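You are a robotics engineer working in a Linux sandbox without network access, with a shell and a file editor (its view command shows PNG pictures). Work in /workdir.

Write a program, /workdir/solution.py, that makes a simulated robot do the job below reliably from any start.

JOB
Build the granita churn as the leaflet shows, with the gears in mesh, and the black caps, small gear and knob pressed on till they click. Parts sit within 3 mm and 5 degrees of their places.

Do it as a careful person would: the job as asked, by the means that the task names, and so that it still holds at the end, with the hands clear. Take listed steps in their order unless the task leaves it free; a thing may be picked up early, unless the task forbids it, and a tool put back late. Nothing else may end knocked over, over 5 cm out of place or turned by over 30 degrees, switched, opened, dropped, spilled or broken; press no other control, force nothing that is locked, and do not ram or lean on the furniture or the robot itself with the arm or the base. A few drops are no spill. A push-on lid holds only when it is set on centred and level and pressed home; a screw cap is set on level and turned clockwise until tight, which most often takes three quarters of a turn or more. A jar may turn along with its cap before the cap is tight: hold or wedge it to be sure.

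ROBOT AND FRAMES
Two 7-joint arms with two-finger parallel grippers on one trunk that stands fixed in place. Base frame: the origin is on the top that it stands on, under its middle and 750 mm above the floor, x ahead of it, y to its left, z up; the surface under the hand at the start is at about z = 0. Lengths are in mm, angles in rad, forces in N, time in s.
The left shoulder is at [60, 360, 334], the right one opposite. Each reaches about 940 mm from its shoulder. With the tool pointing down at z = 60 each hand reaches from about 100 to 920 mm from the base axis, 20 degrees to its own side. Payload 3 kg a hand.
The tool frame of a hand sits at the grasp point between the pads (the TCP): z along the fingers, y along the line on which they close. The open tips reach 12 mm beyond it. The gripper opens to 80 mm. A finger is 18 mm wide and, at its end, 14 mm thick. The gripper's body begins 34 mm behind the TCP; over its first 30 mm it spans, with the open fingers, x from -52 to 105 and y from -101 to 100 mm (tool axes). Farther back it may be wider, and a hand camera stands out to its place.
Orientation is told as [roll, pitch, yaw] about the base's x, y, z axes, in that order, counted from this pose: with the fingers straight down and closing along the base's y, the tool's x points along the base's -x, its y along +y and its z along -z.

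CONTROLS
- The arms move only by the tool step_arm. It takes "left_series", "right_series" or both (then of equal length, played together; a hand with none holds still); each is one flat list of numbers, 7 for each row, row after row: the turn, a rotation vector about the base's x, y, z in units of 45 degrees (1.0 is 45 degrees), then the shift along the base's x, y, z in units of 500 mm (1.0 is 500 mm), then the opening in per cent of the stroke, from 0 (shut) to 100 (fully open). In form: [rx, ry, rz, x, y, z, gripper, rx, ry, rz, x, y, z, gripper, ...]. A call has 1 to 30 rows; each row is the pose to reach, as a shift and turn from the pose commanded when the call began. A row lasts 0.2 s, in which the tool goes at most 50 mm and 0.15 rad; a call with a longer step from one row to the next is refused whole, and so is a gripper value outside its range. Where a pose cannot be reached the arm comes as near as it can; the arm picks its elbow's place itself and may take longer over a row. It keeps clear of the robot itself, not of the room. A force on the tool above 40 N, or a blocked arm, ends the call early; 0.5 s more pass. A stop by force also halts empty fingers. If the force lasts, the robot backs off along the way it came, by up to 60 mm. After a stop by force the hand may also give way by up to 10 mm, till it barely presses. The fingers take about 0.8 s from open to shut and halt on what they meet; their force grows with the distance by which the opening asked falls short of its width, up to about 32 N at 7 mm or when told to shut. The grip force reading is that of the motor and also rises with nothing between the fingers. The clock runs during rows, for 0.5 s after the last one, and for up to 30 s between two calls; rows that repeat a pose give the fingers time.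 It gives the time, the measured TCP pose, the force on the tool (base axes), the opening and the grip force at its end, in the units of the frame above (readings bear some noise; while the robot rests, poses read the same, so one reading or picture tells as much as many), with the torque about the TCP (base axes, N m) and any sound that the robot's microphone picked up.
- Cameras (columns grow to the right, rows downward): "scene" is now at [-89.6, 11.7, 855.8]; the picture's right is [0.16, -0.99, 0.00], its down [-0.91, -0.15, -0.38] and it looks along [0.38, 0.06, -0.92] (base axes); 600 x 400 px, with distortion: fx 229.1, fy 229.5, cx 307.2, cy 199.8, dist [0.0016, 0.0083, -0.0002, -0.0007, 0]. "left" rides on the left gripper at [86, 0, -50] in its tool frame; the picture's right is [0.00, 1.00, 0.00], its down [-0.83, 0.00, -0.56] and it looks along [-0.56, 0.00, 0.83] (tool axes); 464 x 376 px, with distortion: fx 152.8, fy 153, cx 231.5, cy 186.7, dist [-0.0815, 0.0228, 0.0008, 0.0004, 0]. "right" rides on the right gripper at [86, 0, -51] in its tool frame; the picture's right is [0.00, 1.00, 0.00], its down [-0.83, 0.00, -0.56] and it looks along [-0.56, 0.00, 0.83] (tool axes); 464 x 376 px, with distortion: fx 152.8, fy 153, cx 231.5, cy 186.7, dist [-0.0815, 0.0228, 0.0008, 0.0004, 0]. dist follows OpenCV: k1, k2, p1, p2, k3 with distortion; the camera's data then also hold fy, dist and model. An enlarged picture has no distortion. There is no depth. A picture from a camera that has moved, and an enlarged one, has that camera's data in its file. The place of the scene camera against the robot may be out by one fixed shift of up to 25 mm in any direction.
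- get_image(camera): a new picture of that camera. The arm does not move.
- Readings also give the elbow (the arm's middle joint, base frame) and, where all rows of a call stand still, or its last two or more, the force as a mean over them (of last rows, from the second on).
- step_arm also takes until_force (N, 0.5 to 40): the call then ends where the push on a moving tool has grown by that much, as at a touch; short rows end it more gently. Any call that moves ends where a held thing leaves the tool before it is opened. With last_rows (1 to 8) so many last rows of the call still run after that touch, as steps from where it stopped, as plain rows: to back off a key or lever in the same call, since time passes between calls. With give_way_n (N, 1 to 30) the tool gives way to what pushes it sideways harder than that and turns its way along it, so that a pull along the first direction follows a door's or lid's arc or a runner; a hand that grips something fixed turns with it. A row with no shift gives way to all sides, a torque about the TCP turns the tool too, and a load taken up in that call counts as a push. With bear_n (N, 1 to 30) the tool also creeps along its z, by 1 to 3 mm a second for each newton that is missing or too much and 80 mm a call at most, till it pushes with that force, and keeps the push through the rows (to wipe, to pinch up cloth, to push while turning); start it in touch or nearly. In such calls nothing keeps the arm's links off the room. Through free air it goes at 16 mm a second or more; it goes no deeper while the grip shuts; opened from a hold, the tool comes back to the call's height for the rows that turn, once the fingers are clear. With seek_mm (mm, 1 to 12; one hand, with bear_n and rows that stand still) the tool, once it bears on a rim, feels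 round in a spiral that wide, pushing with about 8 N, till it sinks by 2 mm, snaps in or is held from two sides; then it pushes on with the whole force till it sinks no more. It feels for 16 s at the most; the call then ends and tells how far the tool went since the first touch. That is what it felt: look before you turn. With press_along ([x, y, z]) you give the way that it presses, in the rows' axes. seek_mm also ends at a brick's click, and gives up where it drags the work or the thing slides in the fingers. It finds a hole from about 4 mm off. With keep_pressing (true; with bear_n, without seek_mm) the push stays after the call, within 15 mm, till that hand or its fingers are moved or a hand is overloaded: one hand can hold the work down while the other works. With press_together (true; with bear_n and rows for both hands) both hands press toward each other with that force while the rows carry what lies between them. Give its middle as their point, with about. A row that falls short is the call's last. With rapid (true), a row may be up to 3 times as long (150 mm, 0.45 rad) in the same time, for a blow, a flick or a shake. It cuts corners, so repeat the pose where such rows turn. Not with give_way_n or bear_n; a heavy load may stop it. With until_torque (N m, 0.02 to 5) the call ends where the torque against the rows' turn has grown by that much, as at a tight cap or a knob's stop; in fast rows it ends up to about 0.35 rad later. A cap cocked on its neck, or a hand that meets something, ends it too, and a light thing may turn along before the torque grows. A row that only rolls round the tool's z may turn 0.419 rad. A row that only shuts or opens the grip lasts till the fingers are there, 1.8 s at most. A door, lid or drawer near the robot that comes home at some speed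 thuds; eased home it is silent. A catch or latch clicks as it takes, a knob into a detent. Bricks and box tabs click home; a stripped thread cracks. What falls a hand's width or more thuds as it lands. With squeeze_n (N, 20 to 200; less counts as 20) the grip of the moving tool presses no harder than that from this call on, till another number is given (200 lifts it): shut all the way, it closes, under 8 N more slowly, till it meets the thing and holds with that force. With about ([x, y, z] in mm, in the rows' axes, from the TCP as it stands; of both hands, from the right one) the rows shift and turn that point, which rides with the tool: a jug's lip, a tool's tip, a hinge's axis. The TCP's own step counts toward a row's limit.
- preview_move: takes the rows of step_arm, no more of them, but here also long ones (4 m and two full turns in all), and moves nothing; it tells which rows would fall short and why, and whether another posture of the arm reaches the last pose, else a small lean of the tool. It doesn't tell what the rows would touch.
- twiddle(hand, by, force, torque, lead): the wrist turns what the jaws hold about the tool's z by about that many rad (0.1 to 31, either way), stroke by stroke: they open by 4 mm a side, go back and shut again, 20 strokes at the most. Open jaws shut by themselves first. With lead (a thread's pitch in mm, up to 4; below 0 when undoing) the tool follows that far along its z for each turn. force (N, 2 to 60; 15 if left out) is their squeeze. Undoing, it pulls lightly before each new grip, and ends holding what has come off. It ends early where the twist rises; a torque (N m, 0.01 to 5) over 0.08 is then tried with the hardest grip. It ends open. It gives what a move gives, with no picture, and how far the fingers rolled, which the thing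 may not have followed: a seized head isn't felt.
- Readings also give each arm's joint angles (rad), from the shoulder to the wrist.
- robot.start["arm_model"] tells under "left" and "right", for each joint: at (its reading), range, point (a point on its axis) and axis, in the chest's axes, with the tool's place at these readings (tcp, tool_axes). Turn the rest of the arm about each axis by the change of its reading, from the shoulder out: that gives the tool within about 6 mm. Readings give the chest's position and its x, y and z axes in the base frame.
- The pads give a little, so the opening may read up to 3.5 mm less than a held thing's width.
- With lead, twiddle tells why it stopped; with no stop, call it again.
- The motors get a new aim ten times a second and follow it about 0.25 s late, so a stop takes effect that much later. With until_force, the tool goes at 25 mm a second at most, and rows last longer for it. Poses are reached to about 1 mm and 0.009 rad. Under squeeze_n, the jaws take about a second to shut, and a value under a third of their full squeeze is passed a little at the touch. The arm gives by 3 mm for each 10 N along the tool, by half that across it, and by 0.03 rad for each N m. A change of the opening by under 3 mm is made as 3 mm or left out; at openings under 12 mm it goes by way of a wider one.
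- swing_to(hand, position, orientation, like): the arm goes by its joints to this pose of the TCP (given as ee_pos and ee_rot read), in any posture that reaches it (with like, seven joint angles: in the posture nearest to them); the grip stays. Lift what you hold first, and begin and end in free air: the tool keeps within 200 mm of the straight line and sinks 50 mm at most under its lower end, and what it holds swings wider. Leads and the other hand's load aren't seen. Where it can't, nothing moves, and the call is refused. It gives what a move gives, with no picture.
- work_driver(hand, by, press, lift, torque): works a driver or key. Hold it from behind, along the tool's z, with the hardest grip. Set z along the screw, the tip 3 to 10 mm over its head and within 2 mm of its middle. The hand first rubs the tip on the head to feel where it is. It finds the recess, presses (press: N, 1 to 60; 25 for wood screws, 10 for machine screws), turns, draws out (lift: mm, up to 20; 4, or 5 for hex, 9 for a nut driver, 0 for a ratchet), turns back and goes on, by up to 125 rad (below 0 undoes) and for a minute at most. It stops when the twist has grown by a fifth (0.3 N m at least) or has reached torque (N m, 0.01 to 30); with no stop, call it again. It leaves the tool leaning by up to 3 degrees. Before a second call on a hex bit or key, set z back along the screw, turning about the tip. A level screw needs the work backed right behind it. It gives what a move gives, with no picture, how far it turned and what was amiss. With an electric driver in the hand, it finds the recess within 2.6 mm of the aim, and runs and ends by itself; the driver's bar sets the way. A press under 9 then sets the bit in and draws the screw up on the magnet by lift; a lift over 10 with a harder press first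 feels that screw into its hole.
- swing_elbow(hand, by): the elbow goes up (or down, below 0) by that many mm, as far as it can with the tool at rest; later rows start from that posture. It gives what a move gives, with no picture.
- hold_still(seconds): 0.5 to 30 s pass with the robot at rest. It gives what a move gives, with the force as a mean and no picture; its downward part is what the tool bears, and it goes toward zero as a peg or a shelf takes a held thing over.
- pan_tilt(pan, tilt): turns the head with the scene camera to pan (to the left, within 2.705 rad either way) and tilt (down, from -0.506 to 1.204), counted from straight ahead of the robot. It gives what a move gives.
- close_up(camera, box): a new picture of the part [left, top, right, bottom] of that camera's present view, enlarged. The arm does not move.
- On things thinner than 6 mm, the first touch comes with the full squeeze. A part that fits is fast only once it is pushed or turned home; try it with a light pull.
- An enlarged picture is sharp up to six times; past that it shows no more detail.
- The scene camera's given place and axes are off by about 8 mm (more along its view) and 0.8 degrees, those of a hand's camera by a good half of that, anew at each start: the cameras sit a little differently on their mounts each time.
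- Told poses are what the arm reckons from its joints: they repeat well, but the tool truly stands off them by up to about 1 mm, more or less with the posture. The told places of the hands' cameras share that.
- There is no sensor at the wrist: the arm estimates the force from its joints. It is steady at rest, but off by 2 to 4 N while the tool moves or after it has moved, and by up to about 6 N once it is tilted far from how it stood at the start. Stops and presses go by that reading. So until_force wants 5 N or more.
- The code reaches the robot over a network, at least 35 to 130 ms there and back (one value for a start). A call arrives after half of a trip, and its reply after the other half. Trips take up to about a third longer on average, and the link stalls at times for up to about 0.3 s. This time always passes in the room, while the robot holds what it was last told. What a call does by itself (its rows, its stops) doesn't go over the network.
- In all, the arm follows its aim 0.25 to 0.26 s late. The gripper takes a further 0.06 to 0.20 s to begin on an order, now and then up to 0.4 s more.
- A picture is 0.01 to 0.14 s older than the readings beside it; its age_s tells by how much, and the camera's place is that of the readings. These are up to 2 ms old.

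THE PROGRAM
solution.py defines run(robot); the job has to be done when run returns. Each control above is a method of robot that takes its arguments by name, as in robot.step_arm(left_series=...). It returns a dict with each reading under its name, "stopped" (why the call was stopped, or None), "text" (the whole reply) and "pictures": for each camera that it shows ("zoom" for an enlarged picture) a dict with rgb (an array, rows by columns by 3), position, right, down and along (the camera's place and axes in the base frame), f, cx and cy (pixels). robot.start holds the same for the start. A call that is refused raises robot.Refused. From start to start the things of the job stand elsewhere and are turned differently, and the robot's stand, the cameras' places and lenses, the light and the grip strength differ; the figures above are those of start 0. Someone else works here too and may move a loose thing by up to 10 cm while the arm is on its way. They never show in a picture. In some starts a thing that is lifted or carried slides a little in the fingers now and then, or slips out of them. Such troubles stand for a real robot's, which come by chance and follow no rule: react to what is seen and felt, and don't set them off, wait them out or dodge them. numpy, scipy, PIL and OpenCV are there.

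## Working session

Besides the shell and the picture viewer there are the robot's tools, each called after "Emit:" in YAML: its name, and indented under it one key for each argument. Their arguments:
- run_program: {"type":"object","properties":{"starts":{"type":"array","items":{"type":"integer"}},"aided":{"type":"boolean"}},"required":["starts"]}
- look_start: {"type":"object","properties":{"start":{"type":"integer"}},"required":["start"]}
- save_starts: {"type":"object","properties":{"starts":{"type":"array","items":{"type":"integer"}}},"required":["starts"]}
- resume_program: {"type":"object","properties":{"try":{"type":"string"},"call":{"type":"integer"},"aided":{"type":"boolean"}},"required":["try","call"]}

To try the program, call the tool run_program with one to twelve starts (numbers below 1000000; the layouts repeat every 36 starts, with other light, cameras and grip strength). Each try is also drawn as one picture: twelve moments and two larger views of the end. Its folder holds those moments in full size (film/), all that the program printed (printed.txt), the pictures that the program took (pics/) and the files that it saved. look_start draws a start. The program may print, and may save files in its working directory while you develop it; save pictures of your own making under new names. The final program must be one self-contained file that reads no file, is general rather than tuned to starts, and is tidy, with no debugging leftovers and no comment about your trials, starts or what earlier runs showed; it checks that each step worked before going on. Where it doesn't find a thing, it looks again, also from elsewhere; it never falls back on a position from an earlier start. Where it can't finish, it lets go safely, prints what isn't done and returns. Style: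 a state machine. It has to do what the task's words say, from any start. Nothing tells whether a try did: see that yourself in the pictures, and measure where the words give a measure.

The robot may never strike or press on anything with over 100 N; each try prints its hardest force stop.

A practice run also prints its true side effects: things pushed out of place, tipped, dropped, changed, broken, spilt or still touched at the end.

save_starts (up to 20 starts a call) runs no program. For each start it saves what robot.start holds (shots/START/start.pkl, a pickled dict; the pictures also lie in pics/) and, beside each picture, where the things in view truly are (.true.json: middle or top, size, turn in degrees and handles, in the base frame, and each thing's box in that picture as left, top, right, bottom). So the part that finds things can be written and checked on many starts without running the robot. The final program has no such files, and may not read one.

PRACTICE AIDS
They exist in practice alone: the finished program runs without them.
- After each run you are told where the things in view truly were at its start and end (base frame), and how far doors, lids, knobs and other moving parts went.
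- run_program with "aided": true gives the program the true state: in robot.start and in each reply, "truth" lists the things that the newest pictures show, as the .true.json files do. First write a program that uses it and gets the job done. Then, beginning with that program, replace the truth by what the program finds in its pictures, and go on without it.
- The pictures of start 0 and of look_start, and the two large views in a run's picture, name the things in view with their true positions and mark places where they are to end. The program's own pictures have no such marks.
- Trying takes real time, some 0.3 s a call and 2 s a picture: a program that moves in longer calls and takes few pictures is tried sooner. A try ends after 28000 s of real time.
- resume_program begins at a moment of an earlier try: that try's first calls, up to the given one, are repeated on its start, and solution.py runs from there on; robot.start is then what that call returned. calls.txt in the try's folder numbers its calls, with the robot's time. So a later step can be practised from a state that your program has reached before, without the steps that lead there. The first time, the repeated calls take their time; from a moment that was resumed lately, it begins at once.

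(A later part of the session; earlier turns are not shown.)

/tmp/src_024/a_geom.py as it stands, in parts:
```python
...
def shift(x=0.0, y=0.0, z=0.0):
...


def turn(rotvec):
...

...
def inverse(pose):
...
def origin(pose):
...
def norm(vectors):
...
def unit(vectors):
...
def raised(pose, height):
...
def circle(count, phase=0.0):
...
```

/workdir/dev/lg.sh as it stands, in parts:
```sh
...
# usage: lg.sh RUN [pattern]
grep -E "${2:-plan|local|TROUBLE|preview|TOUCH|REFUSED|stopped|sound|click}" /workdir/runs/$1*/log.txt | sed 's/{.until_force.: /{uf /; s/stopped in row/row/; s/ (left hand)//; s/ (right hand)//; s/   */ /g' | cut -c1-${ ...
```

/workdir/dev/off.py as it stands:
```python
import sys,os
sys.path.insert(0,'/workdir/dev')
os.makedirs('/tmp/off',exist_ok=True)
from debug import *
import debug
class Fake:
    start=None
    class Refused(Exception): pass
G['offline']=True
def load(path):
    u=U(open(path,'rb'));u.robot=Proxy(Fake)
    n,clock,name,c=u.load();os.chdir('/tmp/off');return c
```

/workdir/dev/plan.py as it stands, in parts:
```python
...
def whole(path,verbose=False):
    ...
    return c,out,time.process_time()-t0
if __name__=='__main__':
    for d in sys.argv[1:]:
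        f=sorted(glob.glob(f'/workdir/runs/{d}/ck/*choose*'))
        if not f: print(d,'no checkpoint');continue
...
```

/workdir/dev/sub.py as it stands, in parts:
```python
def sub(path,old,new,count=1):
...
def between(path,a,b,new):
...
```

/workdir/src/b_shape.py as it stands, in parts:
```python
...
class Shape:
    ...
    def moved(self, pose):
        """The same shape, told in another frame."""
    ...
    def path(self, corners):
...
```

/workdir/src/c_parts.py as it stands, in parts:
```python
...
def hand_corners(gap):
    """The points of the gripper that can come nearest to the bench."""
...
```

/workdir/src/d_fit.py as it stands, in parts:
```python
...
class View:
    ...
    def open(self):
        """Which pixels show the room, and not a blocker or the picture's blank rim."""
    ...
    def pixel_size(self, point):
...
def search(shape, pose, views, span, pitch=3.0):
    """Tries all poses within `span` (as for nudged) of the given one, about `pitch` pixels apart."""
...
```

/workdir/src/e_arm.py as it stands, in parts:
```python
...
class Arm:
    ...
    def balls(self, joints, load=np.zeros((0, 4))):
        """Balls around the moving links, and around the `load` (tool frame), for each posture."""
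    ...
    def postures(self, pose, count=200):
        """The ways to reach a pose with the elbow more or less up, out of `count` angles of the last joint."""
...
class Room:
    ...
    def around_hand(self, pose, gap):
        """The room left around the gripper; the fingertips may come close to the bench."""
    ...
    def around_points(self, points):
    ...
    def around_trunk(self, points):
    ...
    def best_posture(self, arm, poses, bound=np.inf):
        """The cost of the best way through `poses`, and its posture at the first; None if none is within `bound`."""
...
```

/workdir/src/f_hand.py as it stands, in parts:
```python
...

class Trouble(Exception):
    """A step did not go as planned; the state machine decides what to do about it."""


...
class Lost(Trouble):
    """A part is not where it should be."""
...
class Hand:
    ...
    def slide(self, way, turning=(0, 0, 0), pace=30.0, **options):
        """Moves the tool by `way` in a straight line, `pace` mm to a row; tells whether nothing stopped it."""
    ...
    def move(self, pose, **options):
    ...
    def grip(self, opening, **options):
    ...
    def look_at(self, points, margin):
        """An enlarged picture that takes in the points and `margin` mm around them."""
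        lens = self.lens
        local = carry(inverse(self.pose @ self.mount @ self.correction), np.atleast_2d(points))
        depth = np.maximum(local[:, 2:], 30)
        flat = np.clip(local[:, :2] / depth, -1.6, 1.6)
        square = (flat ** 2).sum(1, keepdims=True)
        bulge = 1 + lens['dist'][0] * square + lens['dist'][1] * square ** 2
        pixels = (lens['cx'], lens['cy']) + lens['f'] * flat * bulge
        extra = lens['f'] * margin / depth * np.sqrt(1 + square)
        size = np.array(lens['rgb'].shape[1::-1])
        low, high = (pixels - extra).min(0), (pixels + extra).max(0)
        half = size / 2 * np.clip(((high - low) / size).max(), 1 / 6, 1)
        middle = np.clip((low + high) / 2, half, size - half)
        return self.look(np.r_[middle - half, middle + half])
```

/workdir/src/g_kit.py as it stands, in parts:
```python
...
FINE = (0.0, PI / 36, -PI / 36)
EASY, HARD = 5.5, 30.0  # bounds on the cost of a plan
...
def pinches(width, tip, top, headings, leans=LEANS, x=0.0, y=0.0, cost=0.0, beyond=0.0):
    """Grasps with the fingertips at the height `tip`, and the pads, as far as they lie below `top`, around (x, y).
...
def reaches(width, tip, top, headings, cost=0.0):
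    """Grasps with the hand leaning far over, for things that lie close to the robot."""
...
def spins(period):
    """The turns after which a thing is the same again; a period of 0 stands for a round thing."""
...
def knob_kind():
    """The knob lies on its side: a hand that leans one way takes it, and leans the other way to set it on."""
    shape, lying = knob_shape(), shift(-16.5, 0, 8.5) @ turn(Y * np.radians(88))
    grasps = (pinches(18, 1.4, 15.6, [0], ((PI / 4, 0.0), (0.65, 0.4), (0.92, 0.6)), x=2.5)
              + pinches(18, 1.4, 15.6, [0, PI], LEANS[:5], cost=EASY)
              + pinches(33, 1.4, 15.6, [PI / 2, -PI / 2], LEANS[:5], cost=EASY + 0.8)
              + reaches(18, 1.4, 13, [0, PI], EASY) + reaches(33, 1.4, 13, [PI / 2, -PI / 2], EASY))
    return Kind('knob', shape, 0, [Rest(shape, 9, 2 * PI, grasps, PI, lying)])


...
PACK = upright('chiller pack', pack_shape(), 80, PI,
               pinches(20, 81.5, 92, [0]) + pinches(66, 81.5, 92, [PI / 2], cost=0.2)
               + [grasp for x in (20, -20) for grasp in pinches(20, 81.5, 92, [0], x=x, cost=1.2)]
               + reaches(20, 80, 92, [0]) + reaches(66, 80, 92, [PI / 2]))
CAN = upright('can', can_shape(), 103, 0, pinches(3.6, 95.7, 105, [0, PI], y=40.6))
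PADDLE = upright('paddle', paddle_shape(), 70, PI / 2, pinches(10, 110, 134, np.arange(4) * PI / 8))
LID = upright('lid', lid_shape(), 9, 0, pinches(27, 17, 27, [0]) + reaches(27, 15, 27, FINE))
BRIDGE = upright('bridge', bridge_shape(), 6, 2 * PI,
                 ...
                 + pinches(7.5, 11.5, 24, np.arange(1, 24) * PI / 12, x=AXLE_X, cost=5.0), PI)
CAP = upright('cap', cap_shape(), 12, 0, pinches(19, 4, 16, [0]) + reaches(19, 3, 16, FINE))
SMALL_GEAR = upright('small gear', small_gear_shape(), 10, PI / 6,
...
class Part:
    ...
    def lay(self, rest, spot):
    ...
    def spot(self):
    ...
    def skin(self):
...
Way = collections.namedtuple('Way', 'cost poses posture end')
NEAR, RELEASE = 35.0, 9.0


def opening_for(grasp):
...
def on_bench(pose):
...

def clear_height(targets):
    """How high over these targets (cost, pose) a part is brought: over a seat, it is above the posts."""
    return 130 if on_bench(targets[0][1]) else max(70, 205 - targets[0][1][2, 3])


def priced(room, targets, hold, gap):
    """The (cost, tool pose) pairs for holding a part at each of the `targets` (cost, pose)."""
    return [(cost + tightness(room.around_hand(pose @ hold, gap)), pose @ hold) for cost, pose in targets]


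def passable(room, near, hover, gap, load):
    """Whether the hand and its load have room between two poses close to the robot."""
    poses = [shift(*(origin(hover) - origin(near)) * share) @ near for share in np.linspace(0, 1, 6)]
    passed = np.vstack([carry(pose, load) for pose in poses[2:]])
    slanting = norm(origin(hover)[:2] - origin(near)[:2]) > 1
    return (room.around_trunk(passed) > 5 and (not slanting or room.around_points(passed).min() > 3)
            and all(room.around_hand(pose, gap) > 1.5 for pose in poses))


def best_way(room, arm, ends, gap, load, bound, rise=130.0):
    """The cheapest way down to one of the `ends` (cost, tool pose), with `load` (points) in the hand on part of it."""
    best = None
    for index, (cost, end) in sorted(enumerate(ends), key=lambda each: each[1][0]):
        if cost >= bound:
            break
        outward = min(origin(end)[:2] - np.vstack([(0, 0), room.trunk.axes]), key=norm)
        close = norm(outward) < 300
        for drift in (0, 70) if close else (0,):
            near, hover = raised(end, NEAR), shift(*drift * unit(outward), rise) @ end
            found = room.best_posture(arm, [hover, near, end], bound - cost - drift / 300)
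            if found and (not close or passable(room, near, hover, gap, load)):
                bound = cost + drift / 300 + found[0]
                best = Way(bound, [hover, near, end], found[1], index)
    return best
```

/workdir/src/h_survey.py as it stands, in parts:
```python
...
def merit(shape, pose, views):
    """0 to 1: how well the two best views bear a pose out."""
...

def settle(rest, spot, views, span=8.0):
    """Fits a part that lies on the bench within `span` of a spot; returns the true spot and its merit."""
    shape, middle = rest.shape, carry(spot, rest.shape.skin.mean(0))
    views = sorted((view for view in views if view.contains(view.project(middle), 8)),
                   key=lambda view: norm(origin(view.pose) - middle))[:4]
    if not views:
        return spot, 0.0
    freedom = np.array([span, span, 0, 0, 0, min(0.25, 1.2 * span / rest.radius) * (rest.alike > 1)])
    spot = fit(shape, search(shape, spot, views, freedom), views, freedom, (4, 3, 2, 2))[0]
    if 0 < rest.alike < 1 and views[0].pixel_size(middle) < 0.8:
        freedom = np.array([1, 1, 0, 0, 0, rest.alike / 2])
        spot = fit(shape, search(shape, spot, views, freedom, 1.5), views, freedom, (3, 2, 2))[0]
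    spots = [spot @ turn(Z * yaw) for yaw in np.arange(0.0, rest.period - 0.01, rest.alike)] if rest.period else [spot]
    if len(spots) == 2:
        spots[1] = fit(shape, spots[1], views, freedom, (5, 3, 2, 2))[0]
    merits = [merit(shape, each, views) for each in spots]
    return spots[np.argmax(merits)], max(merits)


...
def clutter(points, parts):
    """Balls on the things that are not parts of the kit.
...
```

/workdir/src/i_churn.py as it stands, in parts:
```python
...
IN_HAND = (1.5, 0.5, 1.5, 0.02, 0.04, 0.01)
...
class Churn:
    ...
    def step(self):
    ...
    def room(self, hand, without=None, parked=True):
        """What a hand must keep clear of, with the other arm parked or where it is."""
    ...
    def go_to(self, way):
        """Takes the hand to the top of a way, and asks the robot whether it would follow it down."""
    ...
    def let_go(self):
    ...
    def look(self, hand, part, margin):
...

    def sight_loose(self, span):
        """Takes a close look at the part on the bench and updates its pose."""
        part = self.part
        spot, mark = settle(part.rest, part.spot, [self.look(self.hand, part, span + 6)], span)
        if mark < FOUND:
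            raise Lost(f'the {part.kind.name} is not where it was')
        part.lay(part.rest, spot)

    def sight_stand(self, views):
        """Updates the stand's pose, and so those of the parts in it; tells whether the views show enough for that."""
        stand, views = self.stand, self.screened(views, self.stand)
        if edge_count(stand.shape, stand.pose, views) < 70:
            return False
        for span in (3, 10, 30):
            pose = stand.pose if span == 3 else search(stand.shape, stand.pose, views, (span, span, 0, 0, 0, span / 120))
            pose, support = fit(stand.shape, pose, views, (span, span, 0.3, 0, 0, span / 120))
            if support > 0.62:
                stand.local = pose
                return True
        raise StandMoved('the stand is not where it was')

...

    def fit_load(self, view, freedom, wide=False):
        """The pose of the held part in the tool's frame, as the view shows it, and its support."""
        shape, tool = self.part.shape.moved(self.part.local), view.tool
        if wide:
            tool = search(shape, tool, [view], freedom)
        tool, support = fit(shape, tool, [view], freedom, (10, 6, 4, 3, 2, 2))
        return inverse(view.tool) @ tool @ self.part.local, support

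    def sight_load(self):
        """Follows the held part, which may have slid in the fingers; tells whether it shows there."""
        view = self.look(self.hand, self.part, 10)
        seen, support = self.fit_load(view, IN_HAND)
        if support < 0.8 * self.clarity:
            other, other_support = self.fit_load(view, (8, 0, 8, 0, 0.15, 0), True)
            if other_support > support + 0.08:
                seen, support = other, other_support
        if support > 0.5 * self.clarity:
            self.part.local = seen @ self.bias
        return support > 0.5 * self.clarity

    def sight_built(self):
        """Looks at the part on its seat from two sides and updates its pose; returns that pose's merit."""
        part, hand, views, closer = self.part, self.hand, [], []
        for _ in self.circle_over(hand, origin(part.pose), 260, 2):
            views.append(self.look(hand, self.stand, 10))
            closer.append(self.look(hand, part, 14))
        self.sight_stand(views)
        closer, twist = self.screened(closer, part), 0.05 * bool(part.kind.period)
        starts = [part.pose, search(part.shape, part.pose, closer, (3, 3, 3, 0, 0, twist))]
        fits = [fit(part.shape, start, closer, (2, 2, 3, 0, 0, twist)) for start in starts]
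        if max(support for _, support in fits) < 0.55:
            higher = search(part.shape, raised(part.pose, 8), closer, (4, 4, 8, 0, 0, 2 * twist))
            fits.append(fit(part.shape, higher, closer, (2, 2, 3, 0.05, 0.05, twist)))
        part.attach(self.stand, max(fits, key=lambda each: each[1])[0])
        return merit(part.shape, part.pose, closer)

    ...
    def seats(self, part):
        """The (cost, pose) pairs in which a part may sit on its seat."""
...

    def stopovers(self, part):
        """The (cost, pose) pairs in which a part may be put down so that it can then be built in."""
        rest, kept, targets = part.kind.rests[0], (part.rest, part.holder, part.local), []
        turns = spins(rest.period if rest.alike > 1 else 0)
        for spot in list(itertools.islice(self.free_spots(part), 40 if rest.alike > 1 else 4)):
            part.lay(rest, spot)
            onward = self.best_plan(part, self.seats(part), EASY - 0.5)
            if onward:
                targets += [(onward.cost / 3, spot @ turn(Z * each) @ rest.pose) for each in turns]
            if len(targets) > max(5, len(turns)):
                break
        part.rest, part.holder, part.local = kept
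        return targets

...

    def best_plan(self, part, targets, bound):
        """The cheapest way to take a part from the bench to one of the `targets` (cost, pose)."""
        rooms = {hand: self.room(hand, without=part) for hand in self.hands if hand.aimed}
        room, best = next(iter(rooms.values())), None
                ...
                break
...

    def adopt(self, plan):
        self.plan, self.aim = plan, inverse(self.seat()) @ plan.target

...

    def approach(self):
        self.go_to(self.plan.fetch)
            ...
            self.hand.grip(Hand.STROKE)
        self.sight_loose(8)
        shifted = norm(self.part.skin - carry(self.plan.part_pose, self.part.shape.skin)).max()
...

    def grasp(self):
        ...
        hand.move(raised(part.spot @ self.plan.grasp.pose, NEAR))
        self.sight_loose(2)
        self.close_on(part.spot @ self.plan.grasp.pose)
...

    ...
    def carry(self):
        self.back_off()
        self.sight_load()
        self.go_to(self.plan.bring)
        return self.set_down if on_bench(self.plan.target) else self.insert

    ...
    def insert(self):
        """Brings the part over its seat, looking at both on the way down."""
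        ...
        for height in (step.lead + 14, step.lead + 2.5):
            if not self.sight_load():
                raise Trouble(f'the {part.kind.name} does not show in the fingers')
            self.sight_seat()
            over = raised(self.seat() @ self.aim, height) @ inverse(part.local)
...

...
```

View /tmp/a.png

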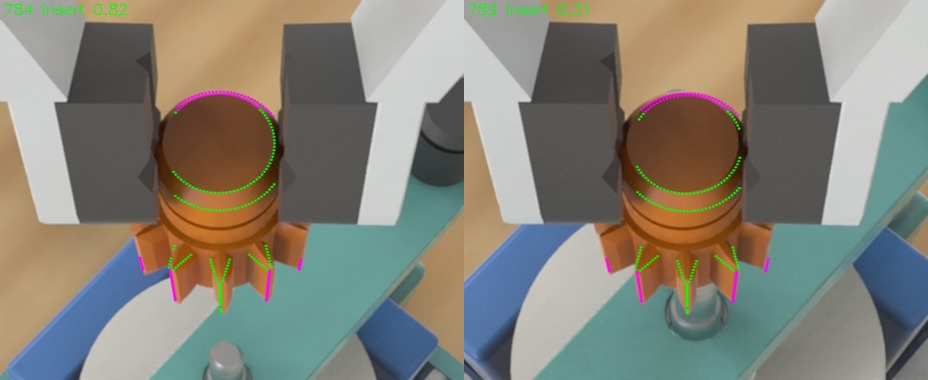

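```bash
cd /workdir/dev
cat > zoom.py <<'E'
from plan import *
def zoom(c,part,poses=(),R=260,S=1.2):
    x0,y0=origin(part.pose)[:2];n=int(2*R*S);I=np.zeros((n,n,3),np.uint8)
    px=lambda P:np.c_[(y0-P[:,1]+R)*S,(x0-P[:,0]+R)*S].astype(int)
    def draw(P,r,col=None):
        P=P[np.argsort(P[:,2])];cm=cv2.applyColorMap(np.arange(256,dtype=np.uint8)[None],cv2.COLORMAP_JET)[0]
        for p,z in zip(px(P),P[:,2]): cv2.circle(I,tuple(map(int,p)),r,col or tuple(map(int,cm[int(np.clip(z*255/250,0,255))])),-1)
    draw(c.clutter[:,:3],4);draw(TRUNK.balls[TRUNK.balls[:,2]<110,:3],1,(120,120,120))
    draw(np.vstack([p.skin for p in c.parts if p is not part]),1);draw(part.skin,1,(255,255,255))
    for T in poses:
        for p in px(carry(T,hand_corners(30))): cv2.circle(I,tuple(map(int,p)),2,(255,0,255),-1)
    return I
if __name__=='__main__':
    ims=[]
    for d in sys.argv[1:]:
        c,out,t=whole(sorted(glob.glob(f'/workdir/runs/{d}/ck/*choose*'))[0]);print(d,out[-1],len(c.built),p6(c.stand.pose).round(),c.walls)
        if len(c.built)==13: continue
        part=[p for p in c.parts if p.kind is c.step.kind and p.holder is None][0];room=c.room(c.hands[0],without=part)
        best=max(((room.around_hand(part.spot@turn(Z*y)@g.pose,opening_for(g)),i,part.spot@turn(Z*y)@g.pose) for i,g in enumerate(part.rest.grasps) for y in spins(part.rest.period)),key=lambda r:r[0])
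        I=zoom(c,part,[best[2]],220,1.0);cv2.putText(I,f'{d} {part.kind.name} {best[0]:.0f}',(5,20),0,.55,(255,255,255));ims.append(I)
    while len(ims)%3: ims.append(0*ims[0])
    cv2.imwrite('/tmp/a.png',np.vstack([np.hstack(ims[i:i+3]) for i in range(0,len(ims),3)]))
E
time python3 zoom.py 035_start67 035_start70 035_start42 035_start69 034_start46 034_start45
```

```text
035_start67 FAIL there is no way to take the bridge 7 [ 388. -403.    0.    0.    0.  -88.] [735. 735.]
035_start70 FAIL there is no way to take the knob 12 [330. -20.  -0.   0.   0. 132.] [734. 735.]
035_start42 FAIL there is no way to take the large gear 11 [ 370. -380.    0.    0.    0.  -90.] [734. 735.]
035_start69 FAIL there is no way to take the chiller pack 3 [357.  63.  -0.   0.   0. -97.] [686. 735.]
034_start46 FAIL there is no way to take the chiller pack 3 [ 354. -471.   -0.    0.    0. -177.] [735. 714.]
034_start45 FAIL there is no way to take the knob 12 [411.  19.  -0.   0.   0. -75.] [725. 735.]
real	1m30.615s
user	1m25.276s
sys	0m5.483s
```

View /tmp/a.png

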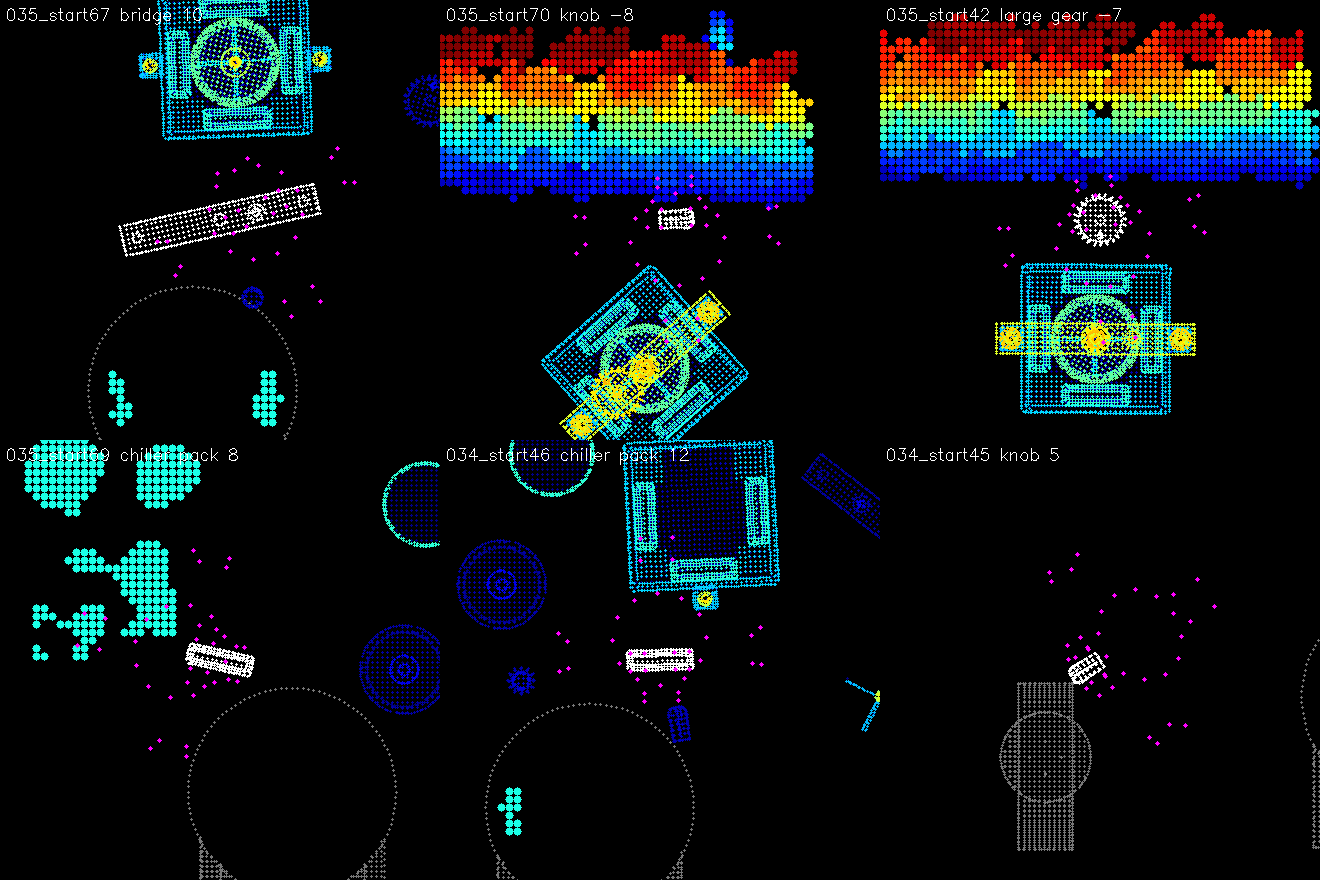

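```bash
cd /workdir/dev; cat > why2.py <<'E'
from plan import *
import pickle
for d in sys.argv[1:]:
    c,out,t=whole(sorted(glob.glob(f'/workdir/runs/{d}/ck/*choose*'))[0]);print(d,out[-1],len(c.built))
    os.makedirs('/workdir/dev/hard',exist_ok=True);c.failed=None
    with open(f'/workdir/dev/hard/{d}.pkl','wb') as o: P(o).dump((0,0,'choose',c))
    part=[p for p in c.parts if p.kind is c.step.kind and p.holder is None][0]
    rooms={h:c.room(h,without=part) for h in c.hands};room=rooms[c.hands[0]];n=0
    for g in part.rest.grasps:
        for yaw in spins(part.rest.period):
            pose=part.spot@turn(Z*yaw)@g.pose;r=room.around_hand(pose,opening_for(g))
            if r<1.5: continue
            for h in c.hands:
                f=rooms[h].best_posture(h.arm,[pose])
                if not f or n>5: continue
                n+=1;out=unit(min(origin(pose)[:2]-np.vstack([(0,0),room.trunk.axes]),key=norm));txt=''
                for dr,z in ((0,15),(0,35),(0,130),(70,130),(70,70),(140,130)):
                    T=shift(*dr*out,z)@pose;f2=rooms[h].best_posture(h.arm,[T])
                    txt+=f' ({dr},{z}):h{room.around_hand(T,opening_for(g)):.0f},'+(f'c{f2[0]:.1f}' if f2 else f'none{len(h.arm.postures(T))}')
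                print('  ',h.name[0],f'g{g.cost:.1f} w{g.width:.0f} room {r:.0f} cost {f[0]:.1f}',p6(pose@POINTING_DOWN).round()[3:],f[1].round(1),txt)
E
python3 why2.py 035_start67 035_start69 034_start46 034_start45 035_start70 035_start42
```

```text
035_start67 FAIL there is no way to take the bridge 7
   r g5.0 w8 room 10 cost 2.2 [ 0.  0. 27.] [-0.5  0.3 -0.   2.8 -2.6 -0.   1.6]  (0,15):h10,c2.3 (0,35):h10,c2.5 (0,130):h10,c4.3 (70,130):h30,none0 (70,70):h-4,c1.8 (140,130):h-2,c0.9
   r g5.5 w8 room 4 cost 2.3 [ 0. 11. 12.] [ 0.4  0.5 -0.9  2.8 -2.2 -0.3  1.5]  (0,15):h4,c2.1 (0,35):h4,c2.3 (0,130):h4,none0 (70,130):h30,c1.8 (70,70):h-1,c2.6 (140,130):h1,c0.2
   r g5.5 w8 room 7 cost 2.3 [ 0. 11. 27.] [ 0.4  0.5 -0.8  2.8 -2.3 -0.3  1.4]  (0,15):h10,c2.1 (0,35):h12,c1.7 (0,130):h20,none0 (70,130):h30,c2.1 (70,70):h-3,c3.0 (140,130):h-3,c0.3
035_start69 FAIL there is no way to take the chiller pack 3
   l g1.8 w20 room 8 cost 3.6 [   0.  -11. -102.] [ 0.   0.2 -0.9  2.8 -2.6 -0.4 -0.1]  (0,15):h8,c4.4 (0,35):h8,c5.7 (0,130):h-10,none0 (70,130):h30,c1.7 (70,70):h30,c3.2 (140,130):h30,c0.4
034_start46 FAIL there is no way to take the chiller pack 3
   r g0.8 w66 room 12 cost 3.8 [   0.  -11. -178.] [-1.2  0.2  1.1  2.8  2.6 -0.5  0.3]  (0,15):h12,c4.5 (0,35):h12,none0 (0,130):h-8,none0 (70,130):h30,c1.5 (70,70):h17,c3.7 (140,130):h30,c0.3
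034_start45 FAIL there is no way to take the knob 12
   r g7.7 w18 room 2 cost 1.2 [  0.  46. -58.] [ 0.5  0.4  0.6  2.8  2.3  0.6 -0.2]  (0,15):h14,c1.3 (0,35):h14,c1.6 (0,130):h30,c1.9 (70,130):h30,c1.4 (70,70):h30,c1.3 (140,130):h30,c1.6
   l g7.7 w18 room 2 cost 0.2 [  0.  46. -58.] [1.2 0.6 0.1 2.1 0.2 1.2 0.2]  (0,15):h14,c0.2 (0,35):h14,c0.3 (0,130):h30,c1.4 (70,130):h30,c0.7 (70,70):h30,c0.3 (140,130):h30,c0.2
   r g7.9 w18 room 4 cost 1.4 [ -0.  50. -58.] [ 0.3  0.5  0.7  2.8  2.2  0.6 -0.3]  (0,15):h15,c1.6 (0,35):h15,c1.8 (0,130):h26,c1.9 (70,130):h30,c1.4 (70,70):h30,c1.4 (140,130):h30,c1.5
   l g7.9 w18 room 4 cost 0.4 [ -0.  50. -58.] [1.2 0.7 0.2 2.1 0.2 1.3 0.2]  (0,15):h15,c0.4 (0,35):h15,c0.5 (0,130):h26,c1.5 (70,130):h30,c0.8 (70,70):h30,c0.4 (140,130):h30,c0.3
   r g8.1 w18 room 2 cost 1.5 [ -0.  54. -58.] [ 0.1  0.6  0.8  2.8  2.2  0.6 -0.4]  (0,15):h15,c1.7 (0,35):h15,c1.9 (0,130):h30,c2.1 (70,130):h30,c1.4 (70,70):h30,c1.4 (140,130):h30,c1.5
   l g8.1 w18 room 2 cost 0.6 [ -0.  54. -58.] [1.1 0.7 0.3 2.  0.1 1.3 0.3]  (0,15):h15,c0.6 (0,35):h15,c0.7 (0,130):h30,c1.6 (70,130):h30,c0.8 (70,70):h30,c0.5 (140,130):h30,c0.3
035_start70 FAIL there is no way to take the knob 12
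035_start42 FAIL there is no way to take the large gear 11
```

```bash
cd /workdir; F='s/{.until_force.: /{uf /; s/stopped in row/row/; s/ (left hand)//; s/ (right hand)//; s/   */ /g'; for s in 40 52 50; do grep -B5 "TROUBLE.*\(not where\|no clear\|short\)" runs/036_start$s/log.txt | grep -v "STATE\|NEW" | sed "$F" | cut -c1-250; done; python3 dev/mont.py /tmp/a.png 3 0.9 0 runs/036_start52/dbg/0141.4* runs/036_start52/dbg/0263.7* runs/036_start52/dbg/0558.8* runs/036_start40/dbg/0693.0*
```

```text
 251.4 swing r -> [156.7, 115.6, 183.3] F [0.3, -0.4, -1.5] gap 80.0 
 251.4 REFUSED swing_to it found no way there; nothing moved [ 48. 162. 223.] [ 0.29 0.29 1.32 2.27 -0.38 0.83 -0.2 ]
 251.4 REFUSED swing_to it found no way there; nothing moved [ 48. 162. 223.] [ 0.29 0.29 1.32 2.27 -0.38 0.83 -0.2 ]
 253.3 swing r -> [128.4, 117.7, 181.6] F [-1.3, 0.8, 0.8] gap 80.0 
 253.3 REFUSED swing_to it found no way there; nothing moved [ 48. 162. 223.] [ 0.29 0.29 1.32 2.27 -0.38 0.83 -0.2 ]
 253.3 TROUBLE the right arm found no clear way
--
 689.9 settle [0.43 0.3 0. ] at [ 234.93 -306.1 -120. ] 0.89
 691.6 step_ l (1, [0.0, 0.0, 0.0], 31) -> [302.3, -284.2, 147.3] F [1.5, 0.6, 1.4] gap 31.5 
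 693.0 step_ l (4, [-67.0, -21.2, -95.0], 31) -> [235.7, -305.9, 52.7] F [0.6, 0.2, 1.3] gap 31.5 
 693.0 settle [0.24 0.4 0. ] at [ 235.16 -306.51 -120. ] 0.45
 693.0 TROUBLE the cap is not where it was
 139.1 settle [ 1. -0.22 -0.2 ] at [180.65 196.09 74.96] 0.48
 140.0 step_ r (1, [0.0, 0.0, 0.0], 78) -> [181.7, 194.6, 226.1] F [0.7, -1.9, 0.1] gap 79.6 
 141.4 step_ r (4, [0.5, 1.1, -95.3], 78) -> [182.5, 195.7, 130.7] F [0.5, -0.1, 0.1] gap 79.6 
 141.4 settle [ 0.2 0.03 -0.11] at [180.67 196.29 74.86] 0.4
 141.4 TROUBLE the chiller pack is not where it was
--
 158.8 swing r -> [257.3, 151.4, 232.8] F [1.1, 0.1, 0.0] gap 79.6 
 158.8 REFUSED swing_to it found no way there; nothing moved [183. 197. 226.] [0.68 0.26 0.61 2.1 0.34 0.87 1.31]
 158.8 REFUSED swing_to it found no way there; nothing moved [183. 197. 226.] [0.68 0.26 0.61 2.1 0.34 0.87 1.31]
 160.3 swing r -> [240.9, 148.3, 218.0] F [1.3, 1.9, 0.8] gap 79.6 
 160.3 REFUSED swing_to it found no way there; nothing moved [183. 197. 226.] [0.68 0.26 0.61 2.1 0.34 0.87 1.31]
 160.3 TROUBLE the right arm found no clear way
--
 261.4 settle [-0.17 0.75 -2.01] at [211.58 330.78 35.17] 0.77
 262.4 step_ r (1, [0.0, 0.0, 0.0], 78) -> [281.7, 314.8, 224.6] F [-1.0, -1.5, -2.8] gap 80.0 
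 263.7 step_ r (4, [-69.0, 14.4, -94.9], 78) -> [212.4, 329.5, 130.2] F [0.3, -1.3, 0.6] gap 80.0 
 263.7 settle [-0.28 -0.53 1.35] at [211.66 330.19 36.52] 0.37
 263.7 TROUBLE the chiller pack is not where it was
--
 556.1 settle [1.12 0.25 0. ] at [ 277.83 -123.02 -105. ] 0.82
 557.5 step_ l (1, [0.0, 0.0, 0.0], 31) -> [278.1, -121.6, 146.1] F [1.1, -0.6, 2.0] gap 30.8 
 558.8 step_ l (4, [-0.3, -1.4, -95.4], 31) -> [277.6, -123.1, 49.8] F [0.3, 0.1, 1.0] gap 30.8 
 558.8 settle [0.6 0.05 0. ] at [ 277.72 -123.61 -105. ] 0.42
 558.8 TROUBLE the cap is not where it was
 633.3 step_ l (1, [0.0, 0.0, 0.0], 62) -> [275.8, -301.4, 145.8] F [-1.4, 1.1, 0.6] gap 61.9 
 634.7 step_ l (4, [-67.9, -18.6, -94.9], 62) -> [207.3, -319.4, 51.0] F [-1.2, 1.7, 1.3] gap 61.9 
 634.7 settle [ -0.06 -0.02 -179.94] at [ 206.46 -320.67 -148.74] 0.69
 637.2 step_ l (29, [-2.2, -1.9, -30.1], 62) {uf 8.0} -> [206.9, -320.4, 44.9] F [-1.2, 0.1, 0.8] gap 61.9 {'left hand out of reach, approached as far as the arm can': "row 7 (row 7: the arm would meet the robot's body; short by 1.0 mm and 0.122 rad)
 637.2 TROUBLE the left arm fell short of its pose
```

View /tmp/a.png

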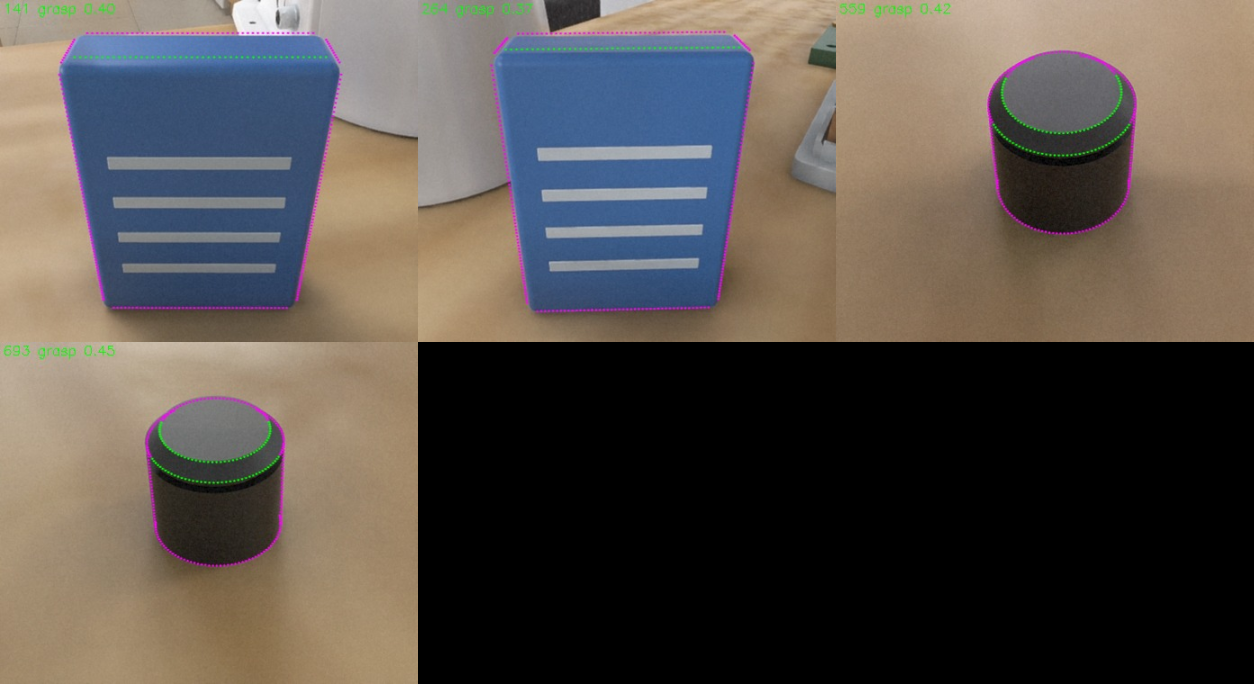

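```bash
cd /workdir/dev; cp -r ../src /tmp/src_036; cat > /tmp/ed.py <<'E'
import sys; sys.path.insert(0,'/workdir/dev')
from sub import *
# ---- zoom limit
sub('src/f_hand.py',"half = size / 2 * np.clip(((high - low) / size).max(), 1 / 6, 1)",
"half = size / 2 * np.clip(((high - low) / size).max(), max(1 / 6, FINEST_PIXEL * lens['f'] / depth.mean()), 1)")
sub('src/f_hand.py','''class Trouble(Exception):''','''FINEST_PIXEL = 0.17  # mm; the shapes are no truer than that


class Trouble(Exception):''')
# ---- grasps
sub('src/g_kit.py','''               pinches(20, 81.5, 92, [0]) + pinches(66, 81.5, 92, [PI / 2], cost=0.2)
               + [grasp for x in (20, -20) for grasp in pinches(20, 81.5, 92, [0], x=x, cost=1.2)]
''','''               [grasp for tip, cost in ((75.8, 0.0), (82, 1.5)) for grasp in
                pinches(20, tip, 92, [0], cost=cost) + pinches(66, tip, 92, [PI / 2], cost=cost + 0.2)
                + pinches(20, tip, 92, [0], x=20, cost=cost + 1.2) + pinches(20, tip, 92, [0], x=-20, cost=cost + 1.2)]
''')
sub('src/g_kit.py',"pinches(3.6, 95.7, 105, [0, PI], y=40.6))","\n              pinches(3.6, 78, 105, [0, PI], y=40.6) + pinches(3.6, 95.7, 105, [0, PI], y=40.6, cost=2.5))")
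sub('src/g_kit.py',"103, 0, \n","103, 0,\n")
sub('src/g_kit.py',"9, 0, pinches(27, 17, 27, [0]) + reaches(27, 15, 27, FINE))","9, 0,\n              pinches(27, 12, 27, [0]) + pinches(27, 17, 27, [0], cost=2.0) + reaches(27, 13, 27, FINE))")
sub('src/g_kit.py',"pinches(19, 4, 16, [0]) + reaches(19, 3, 16, FINE)","pinches(19, 2.2, 16, [0]) + reaches(19, 2.2, 16, FINE)")
sub('src/g_kit.py',"LEANS[:5], cost=EASY + 0.8)","LEANS[:5], cost=EASY + 3)")
sub('src/g_kit.py',"reaches(33, 1.4, 13, [PI / 2, -PI / 2], EASY))","reaches(33, 1.4, 13, [PI / 2, -PI / 2], EASY + 3))")
between('src/g_kit.py','def clear_height(targets):','def priced(','')
between('src/g_kit.py','def passable(',None,'''def between(start, end, count):
    return [shift(*(origin(end) - origin(start)) * share) @ start for share in np.linspace(0, 1, count)]


def passable(room, near, hover, gap, load):
    """Whether the hand and its load have room between two poses close to the robot."""
    poses = between(near, hover, 7)
    passed = np.vstack([carry(pose, load) for pose in poses[2:]])
    slanting = norm(origin(hover)[:2] - origin(near)[:2]) > 1
    return (room.around_trunk(passed) > 4 and (not slanting or room.around_points(passed).min() > 3)
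            and all(room.around_hand(pose, gap) > 1.5 for pose in poses))


def best_way(room, arm, ends, gap, load, bound, lifts=(NEAR, 22.0), rise=130.0):
    """The cheapest way down to one of the `ends` (cost, tool pose), with `load` (points) in the hand on part of it.

    Its last stretch, as long as one of the `lifts`, is plumb. Close to the robot it may come in on a slant.
    """
    best = None
    for index, (cost, end) in sorted(enumerate(ends), key=lambda each: each[1][0]):
        if cost >= bound:
            break
        outward = np.r_[min(origin(end)[:2] - np.vstack([(0, 0), room.trunk.axes]), key=norm), 0]
        close = norm(outward) < 300
        least = close and room.best_posture(arm, [end], bound - cost)
        for (drift, aside), lift in itertools.product(DRIFTS, lifts) if least else [(DRIFTS[0], lifts[0])] * (not close):
            extra = cost + drift / 300 + abs(aside) / 2 + (lifts[0] - lift) / 15
            if close and extra + least[0] >= bound:
                continue
            near, hover = raised(end, lift), shift(*carry(turn(Z * aside), drift * unit(outward)) + Z * rise) @ end
            found = ((not close or passable(room, near, hover, gap, load))
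                     and room.best_posture(arm, between(hover, near, 2 + close) + [end], bound - extra))
            if found:
                bound = extra + found[0]
                best = Way(bound, [hover, near, end], found[1], index)
    return best
''')
sub('src/g_kit.py',"NEAR, RELEASE = 35.0, 9.0","NEAR, RELEASE = 35.0, 9.0\nDRIFTS = ((0, 0.0), (70, 0.0), (70, 0.9), (70, -0.9), (130, 0.0), (110, 1.5), (110, -1.5))  # how far, and which way round")
# ---- settle keeps its turn when told
sub('src/h_survey.py','def settle(rest, spot, views, span=8.0):\n    """Fits a part that lies on the bench within `span` of a spot; returns the true spot and its merit."""',
'def settle(rest, spot, views, span=8.0, turned=True):\n    """Fits a part that lies within `span` of a spot and may be `turned`; returns the true spot and its merit."""')
sub('src/h_survey.py',"    if 0 < rest.alike < 1 and views[0].pixel_size(middle) < 0.8:","    if turned and 0 < rest.alike < 1 and views[0].pixel_size(middle) < 0.8:")
sub('src/h_survey.py',"    spots = [spot @ turn(Z * yaw) for yaw in np.arange(0.0, rest.period - 0.01, rest.alike)] if rest.period else [spot]",
"    yaws = np.arange(0.0, rest.period - 0.01, rest.alike) if rest.period and turned else [0.0]\n    spots = [spot @ turn(Z * yaw) for yaw in yaws]")
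p='src/i_churn.py'
between(p,'    def sight_loose(','    def sight_stand(','''    def sight_loose(self, span, least, turned):
        """Takes a close look at the part on the bench and updates its pose; its merit must be above `least`."""
        part = self.part
        spot, mark = settle(part.rest, part.spot, [self.look(self.hand, part, span + 6)], span, turned)
        if mark < least:
            raise Lost(f'the {part.kind.name} is not where it was')
        part.lay(part.rest, spot)

''')
sub(p,"self.sight_loose(8)","self.sight_loose(8, 0.35, True)")
sub(p,"self.sight_loose(2)","self.sight_loose(2, 0.2, False)")
between(p,'    def fit_load(','    def sight_built(','''    def fit_load(self, view, local):
        """The pose of the held part in the tool's frame, as the view shows it near `local`, and its support."""
        tool, support = fit(self.part.shape.moved(local), view.tool, [view], IN_HAND, (8, 5, 3, 2, 2))
        return inverse(view.tool) @ tool @ local, support

    def sight_load(self):
        """Follows the held part, which may have slid or swung in the fingers."""
        view, last = self.look(self.hand, self.part, 14), self.part.local @ inverse(self.bias)
        seen, support = self.fit_load(view, last)
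        if support < self.clarity - 0.04:
            found = search(self.part.shape.moved(last), view.tool, [view], (8, 0, 10, 0, 0.25, 0))
            starts = [inverse(view.tool) @ found] + [shift(*-view.tool[2, :3] * slide) for slide in (3, 6, 9, 12)]
            other = max((self.fit_load(view, start @ last) for start in starts), key=lambda each: each[1])
            if other[1] > support + 0.06:
                seen, support = other
        if support > 0.4 * self.clarity:
            self.part.local = seen @ self.bias

''')
sub(p,"self.fit_load(view, IN_HAND)\n        self.bias","self.fit_load(view, part.local)\n        self.bias")
sub(p,'''            if not self.sight_load():
                raise Trouble(f'the {part.kind.name} does not show in the fingers')
''','''            self.sight_load()
''')
# ---- planning
sub(p,'''    def stopovers(self, part):
        """The (cost, pose) pairs in which a part may be put down so that it can then be built in."""''','''    def stopovers(self, part, bound=EASY - 0.5):
        """The (cost, pose) pairs in which a part may be put down so that it can then be built in within `bound`."""''')
sub(p,"self.best_plan(part, self.seats(part), EASY - 0.5)","self.best_plan(part, self.seats(part), bound)")
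sub(p,'''    def best_plan(self''','''    def heights(self, targets):
        """How far over these targets (cost, pose) the way down is plumb, and where it begins: above the posts."""
        if on_bench(targets[0][1]) or not self.step.lead:
            return (NEAR,), 130
        return (self.step.lead + 14,), max(self.step.lead + 45, 205 - targets[0][1][2, 3])

    def best_plan(self'''.replace(" or not self.step.lead",""))
sub(p,"clear_height(targets)","*self.heights(targets)",0)
between(p,"        best = None\n        for offer, bound in","    def approach(",'''        best, any_stopover = None, functools.partial(self.stopovers, bound=HARD)
        for offer, bound in ((self.seats, EASY), (self.stopovers, HARD), (self.seats, HARD), (any_stopover, HARD)):
            for part in loose:
                targets = self.can_take(part) and offer(part)
                best = targets and self.best_plan(part, targets, best.cost if best else bound) or best
            if best:
                self.adopt(best)
                best.part.local = best.part_pose
                return self.approach
        return self.make_room

    def make_room(self):
        """Finds the least shift of the stand that lets a hand get at the next part."""
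        stand, kept = self.stand, self.stand.local
        loose = [part for part in self.parts if part.kind is self.step.kind and part.holder is None]
        others = cKDTree(np.vstack([self.clutter[:, :3], self.trunk.balls[:, :3]] + [
            part.skin for part in self.parts if part.holder is None and part is not stand]))
        body = np.vstack([part.skin[::4] for part in [stand] + self.built])
        for length in (30, 45, 75):
            ways = [way for way in length * circle(12)
                    if all(others.query(body + way * share)[0].min() > 9 for share in (0.5, 1))]
            offers = []
            for way in ways:
                stand.local = shift(*way) @ kept
                offers += [(plan.cost, way) for plan in map(self.can_take, loose) if plan]
            stand.local = kept
            for _, way in sorted(offers, key=lambda each: each[0]):
                for handle in (part for part in reversed(self.built) if part.kind in HANDLES):
                    plan = self.best_plan(handle, [(0.0, shift(*way) @ handle.pose)], HARD, keep_turn=True)
                    if plan:
                        self.plan = plan
                        return self.draw_stand
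        self.setbacks += 4
        raise Trouble(f'there is no way to take the {self.step.kind.name}')

    def draw_stand(self):
        """Slides the stand over the bench by a part that is built into it."""
        hand, plan = self.hand, self.plan
        self.go_to(plan.fetch)
        hand.grip(opening_for(plan.grasp))
        self.sight_stand([self.look(hand, self.stand, 10)])
        hand.move(plan.fetch.poses[1])
        self.close_fingers(plan.fetch.poses[2])
        way = origin(plan.target) - origin(plan.part_pose)
        hand.slide(way, pace=3, until_force=20)
        self.stand.local = shift(*(origin(hand.pose) - origin(plan.fetch.poses[2])) * (1, 1, 0)) @ self.stand.pose
        self.retreat = self.retreat[0], shift(*way) @ self.retreat[1]
        self.let_go()
        self.setbacks += 2
        return self.seek_stand

''')
sub(p,'''    def adopt(self''','''    def can_take(self, part):
        """A plan for lifting a part and putting it back, if there is one."""
        return self.best_plan(part, [(0.0, part.pose)], HARD, True)

    def adopt(self''')
E
python3 /tmp/ed.py; grep -n "clear_height\|NEAR" ../src/*.py | cut -c1-170
```

```text
../src/d_fit.py:17:    values = cv2.remap(image, padded.reshape(-1, 512, 2), None, cv2.INTER_LINEAR,
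../src/g_kit.py:163:NEAR, RELEASE = 35.0, 9.0
../src/g_kit.py:197:def best_way(room, arm, ends, gap, load, bound, lifts=(NEAR, 22.0), rise=130.0):
../src/h_survey.py:104:                                         flags=cv2.INTER_LINEAR | cv2.WARP_INVERSE_MAP, borderValue=(9, 9, 9))
../src/i_churn.py:290:            return (NEAR,), 130
../src/i_churn.py:465:        hand.move(raised(part.spot @ self.plan.grasp.pose, NEAR))
../src/i_churn.py:514:        hand.move(raised(pose, NEAR))
../src/i_churn.py:515:        if hand.slide(-Z * (NEAR - 5), pace=5, until_force=TOUCH):
../src/i_churn.py:589:        hand.move(raised(pose, NEAR))
```

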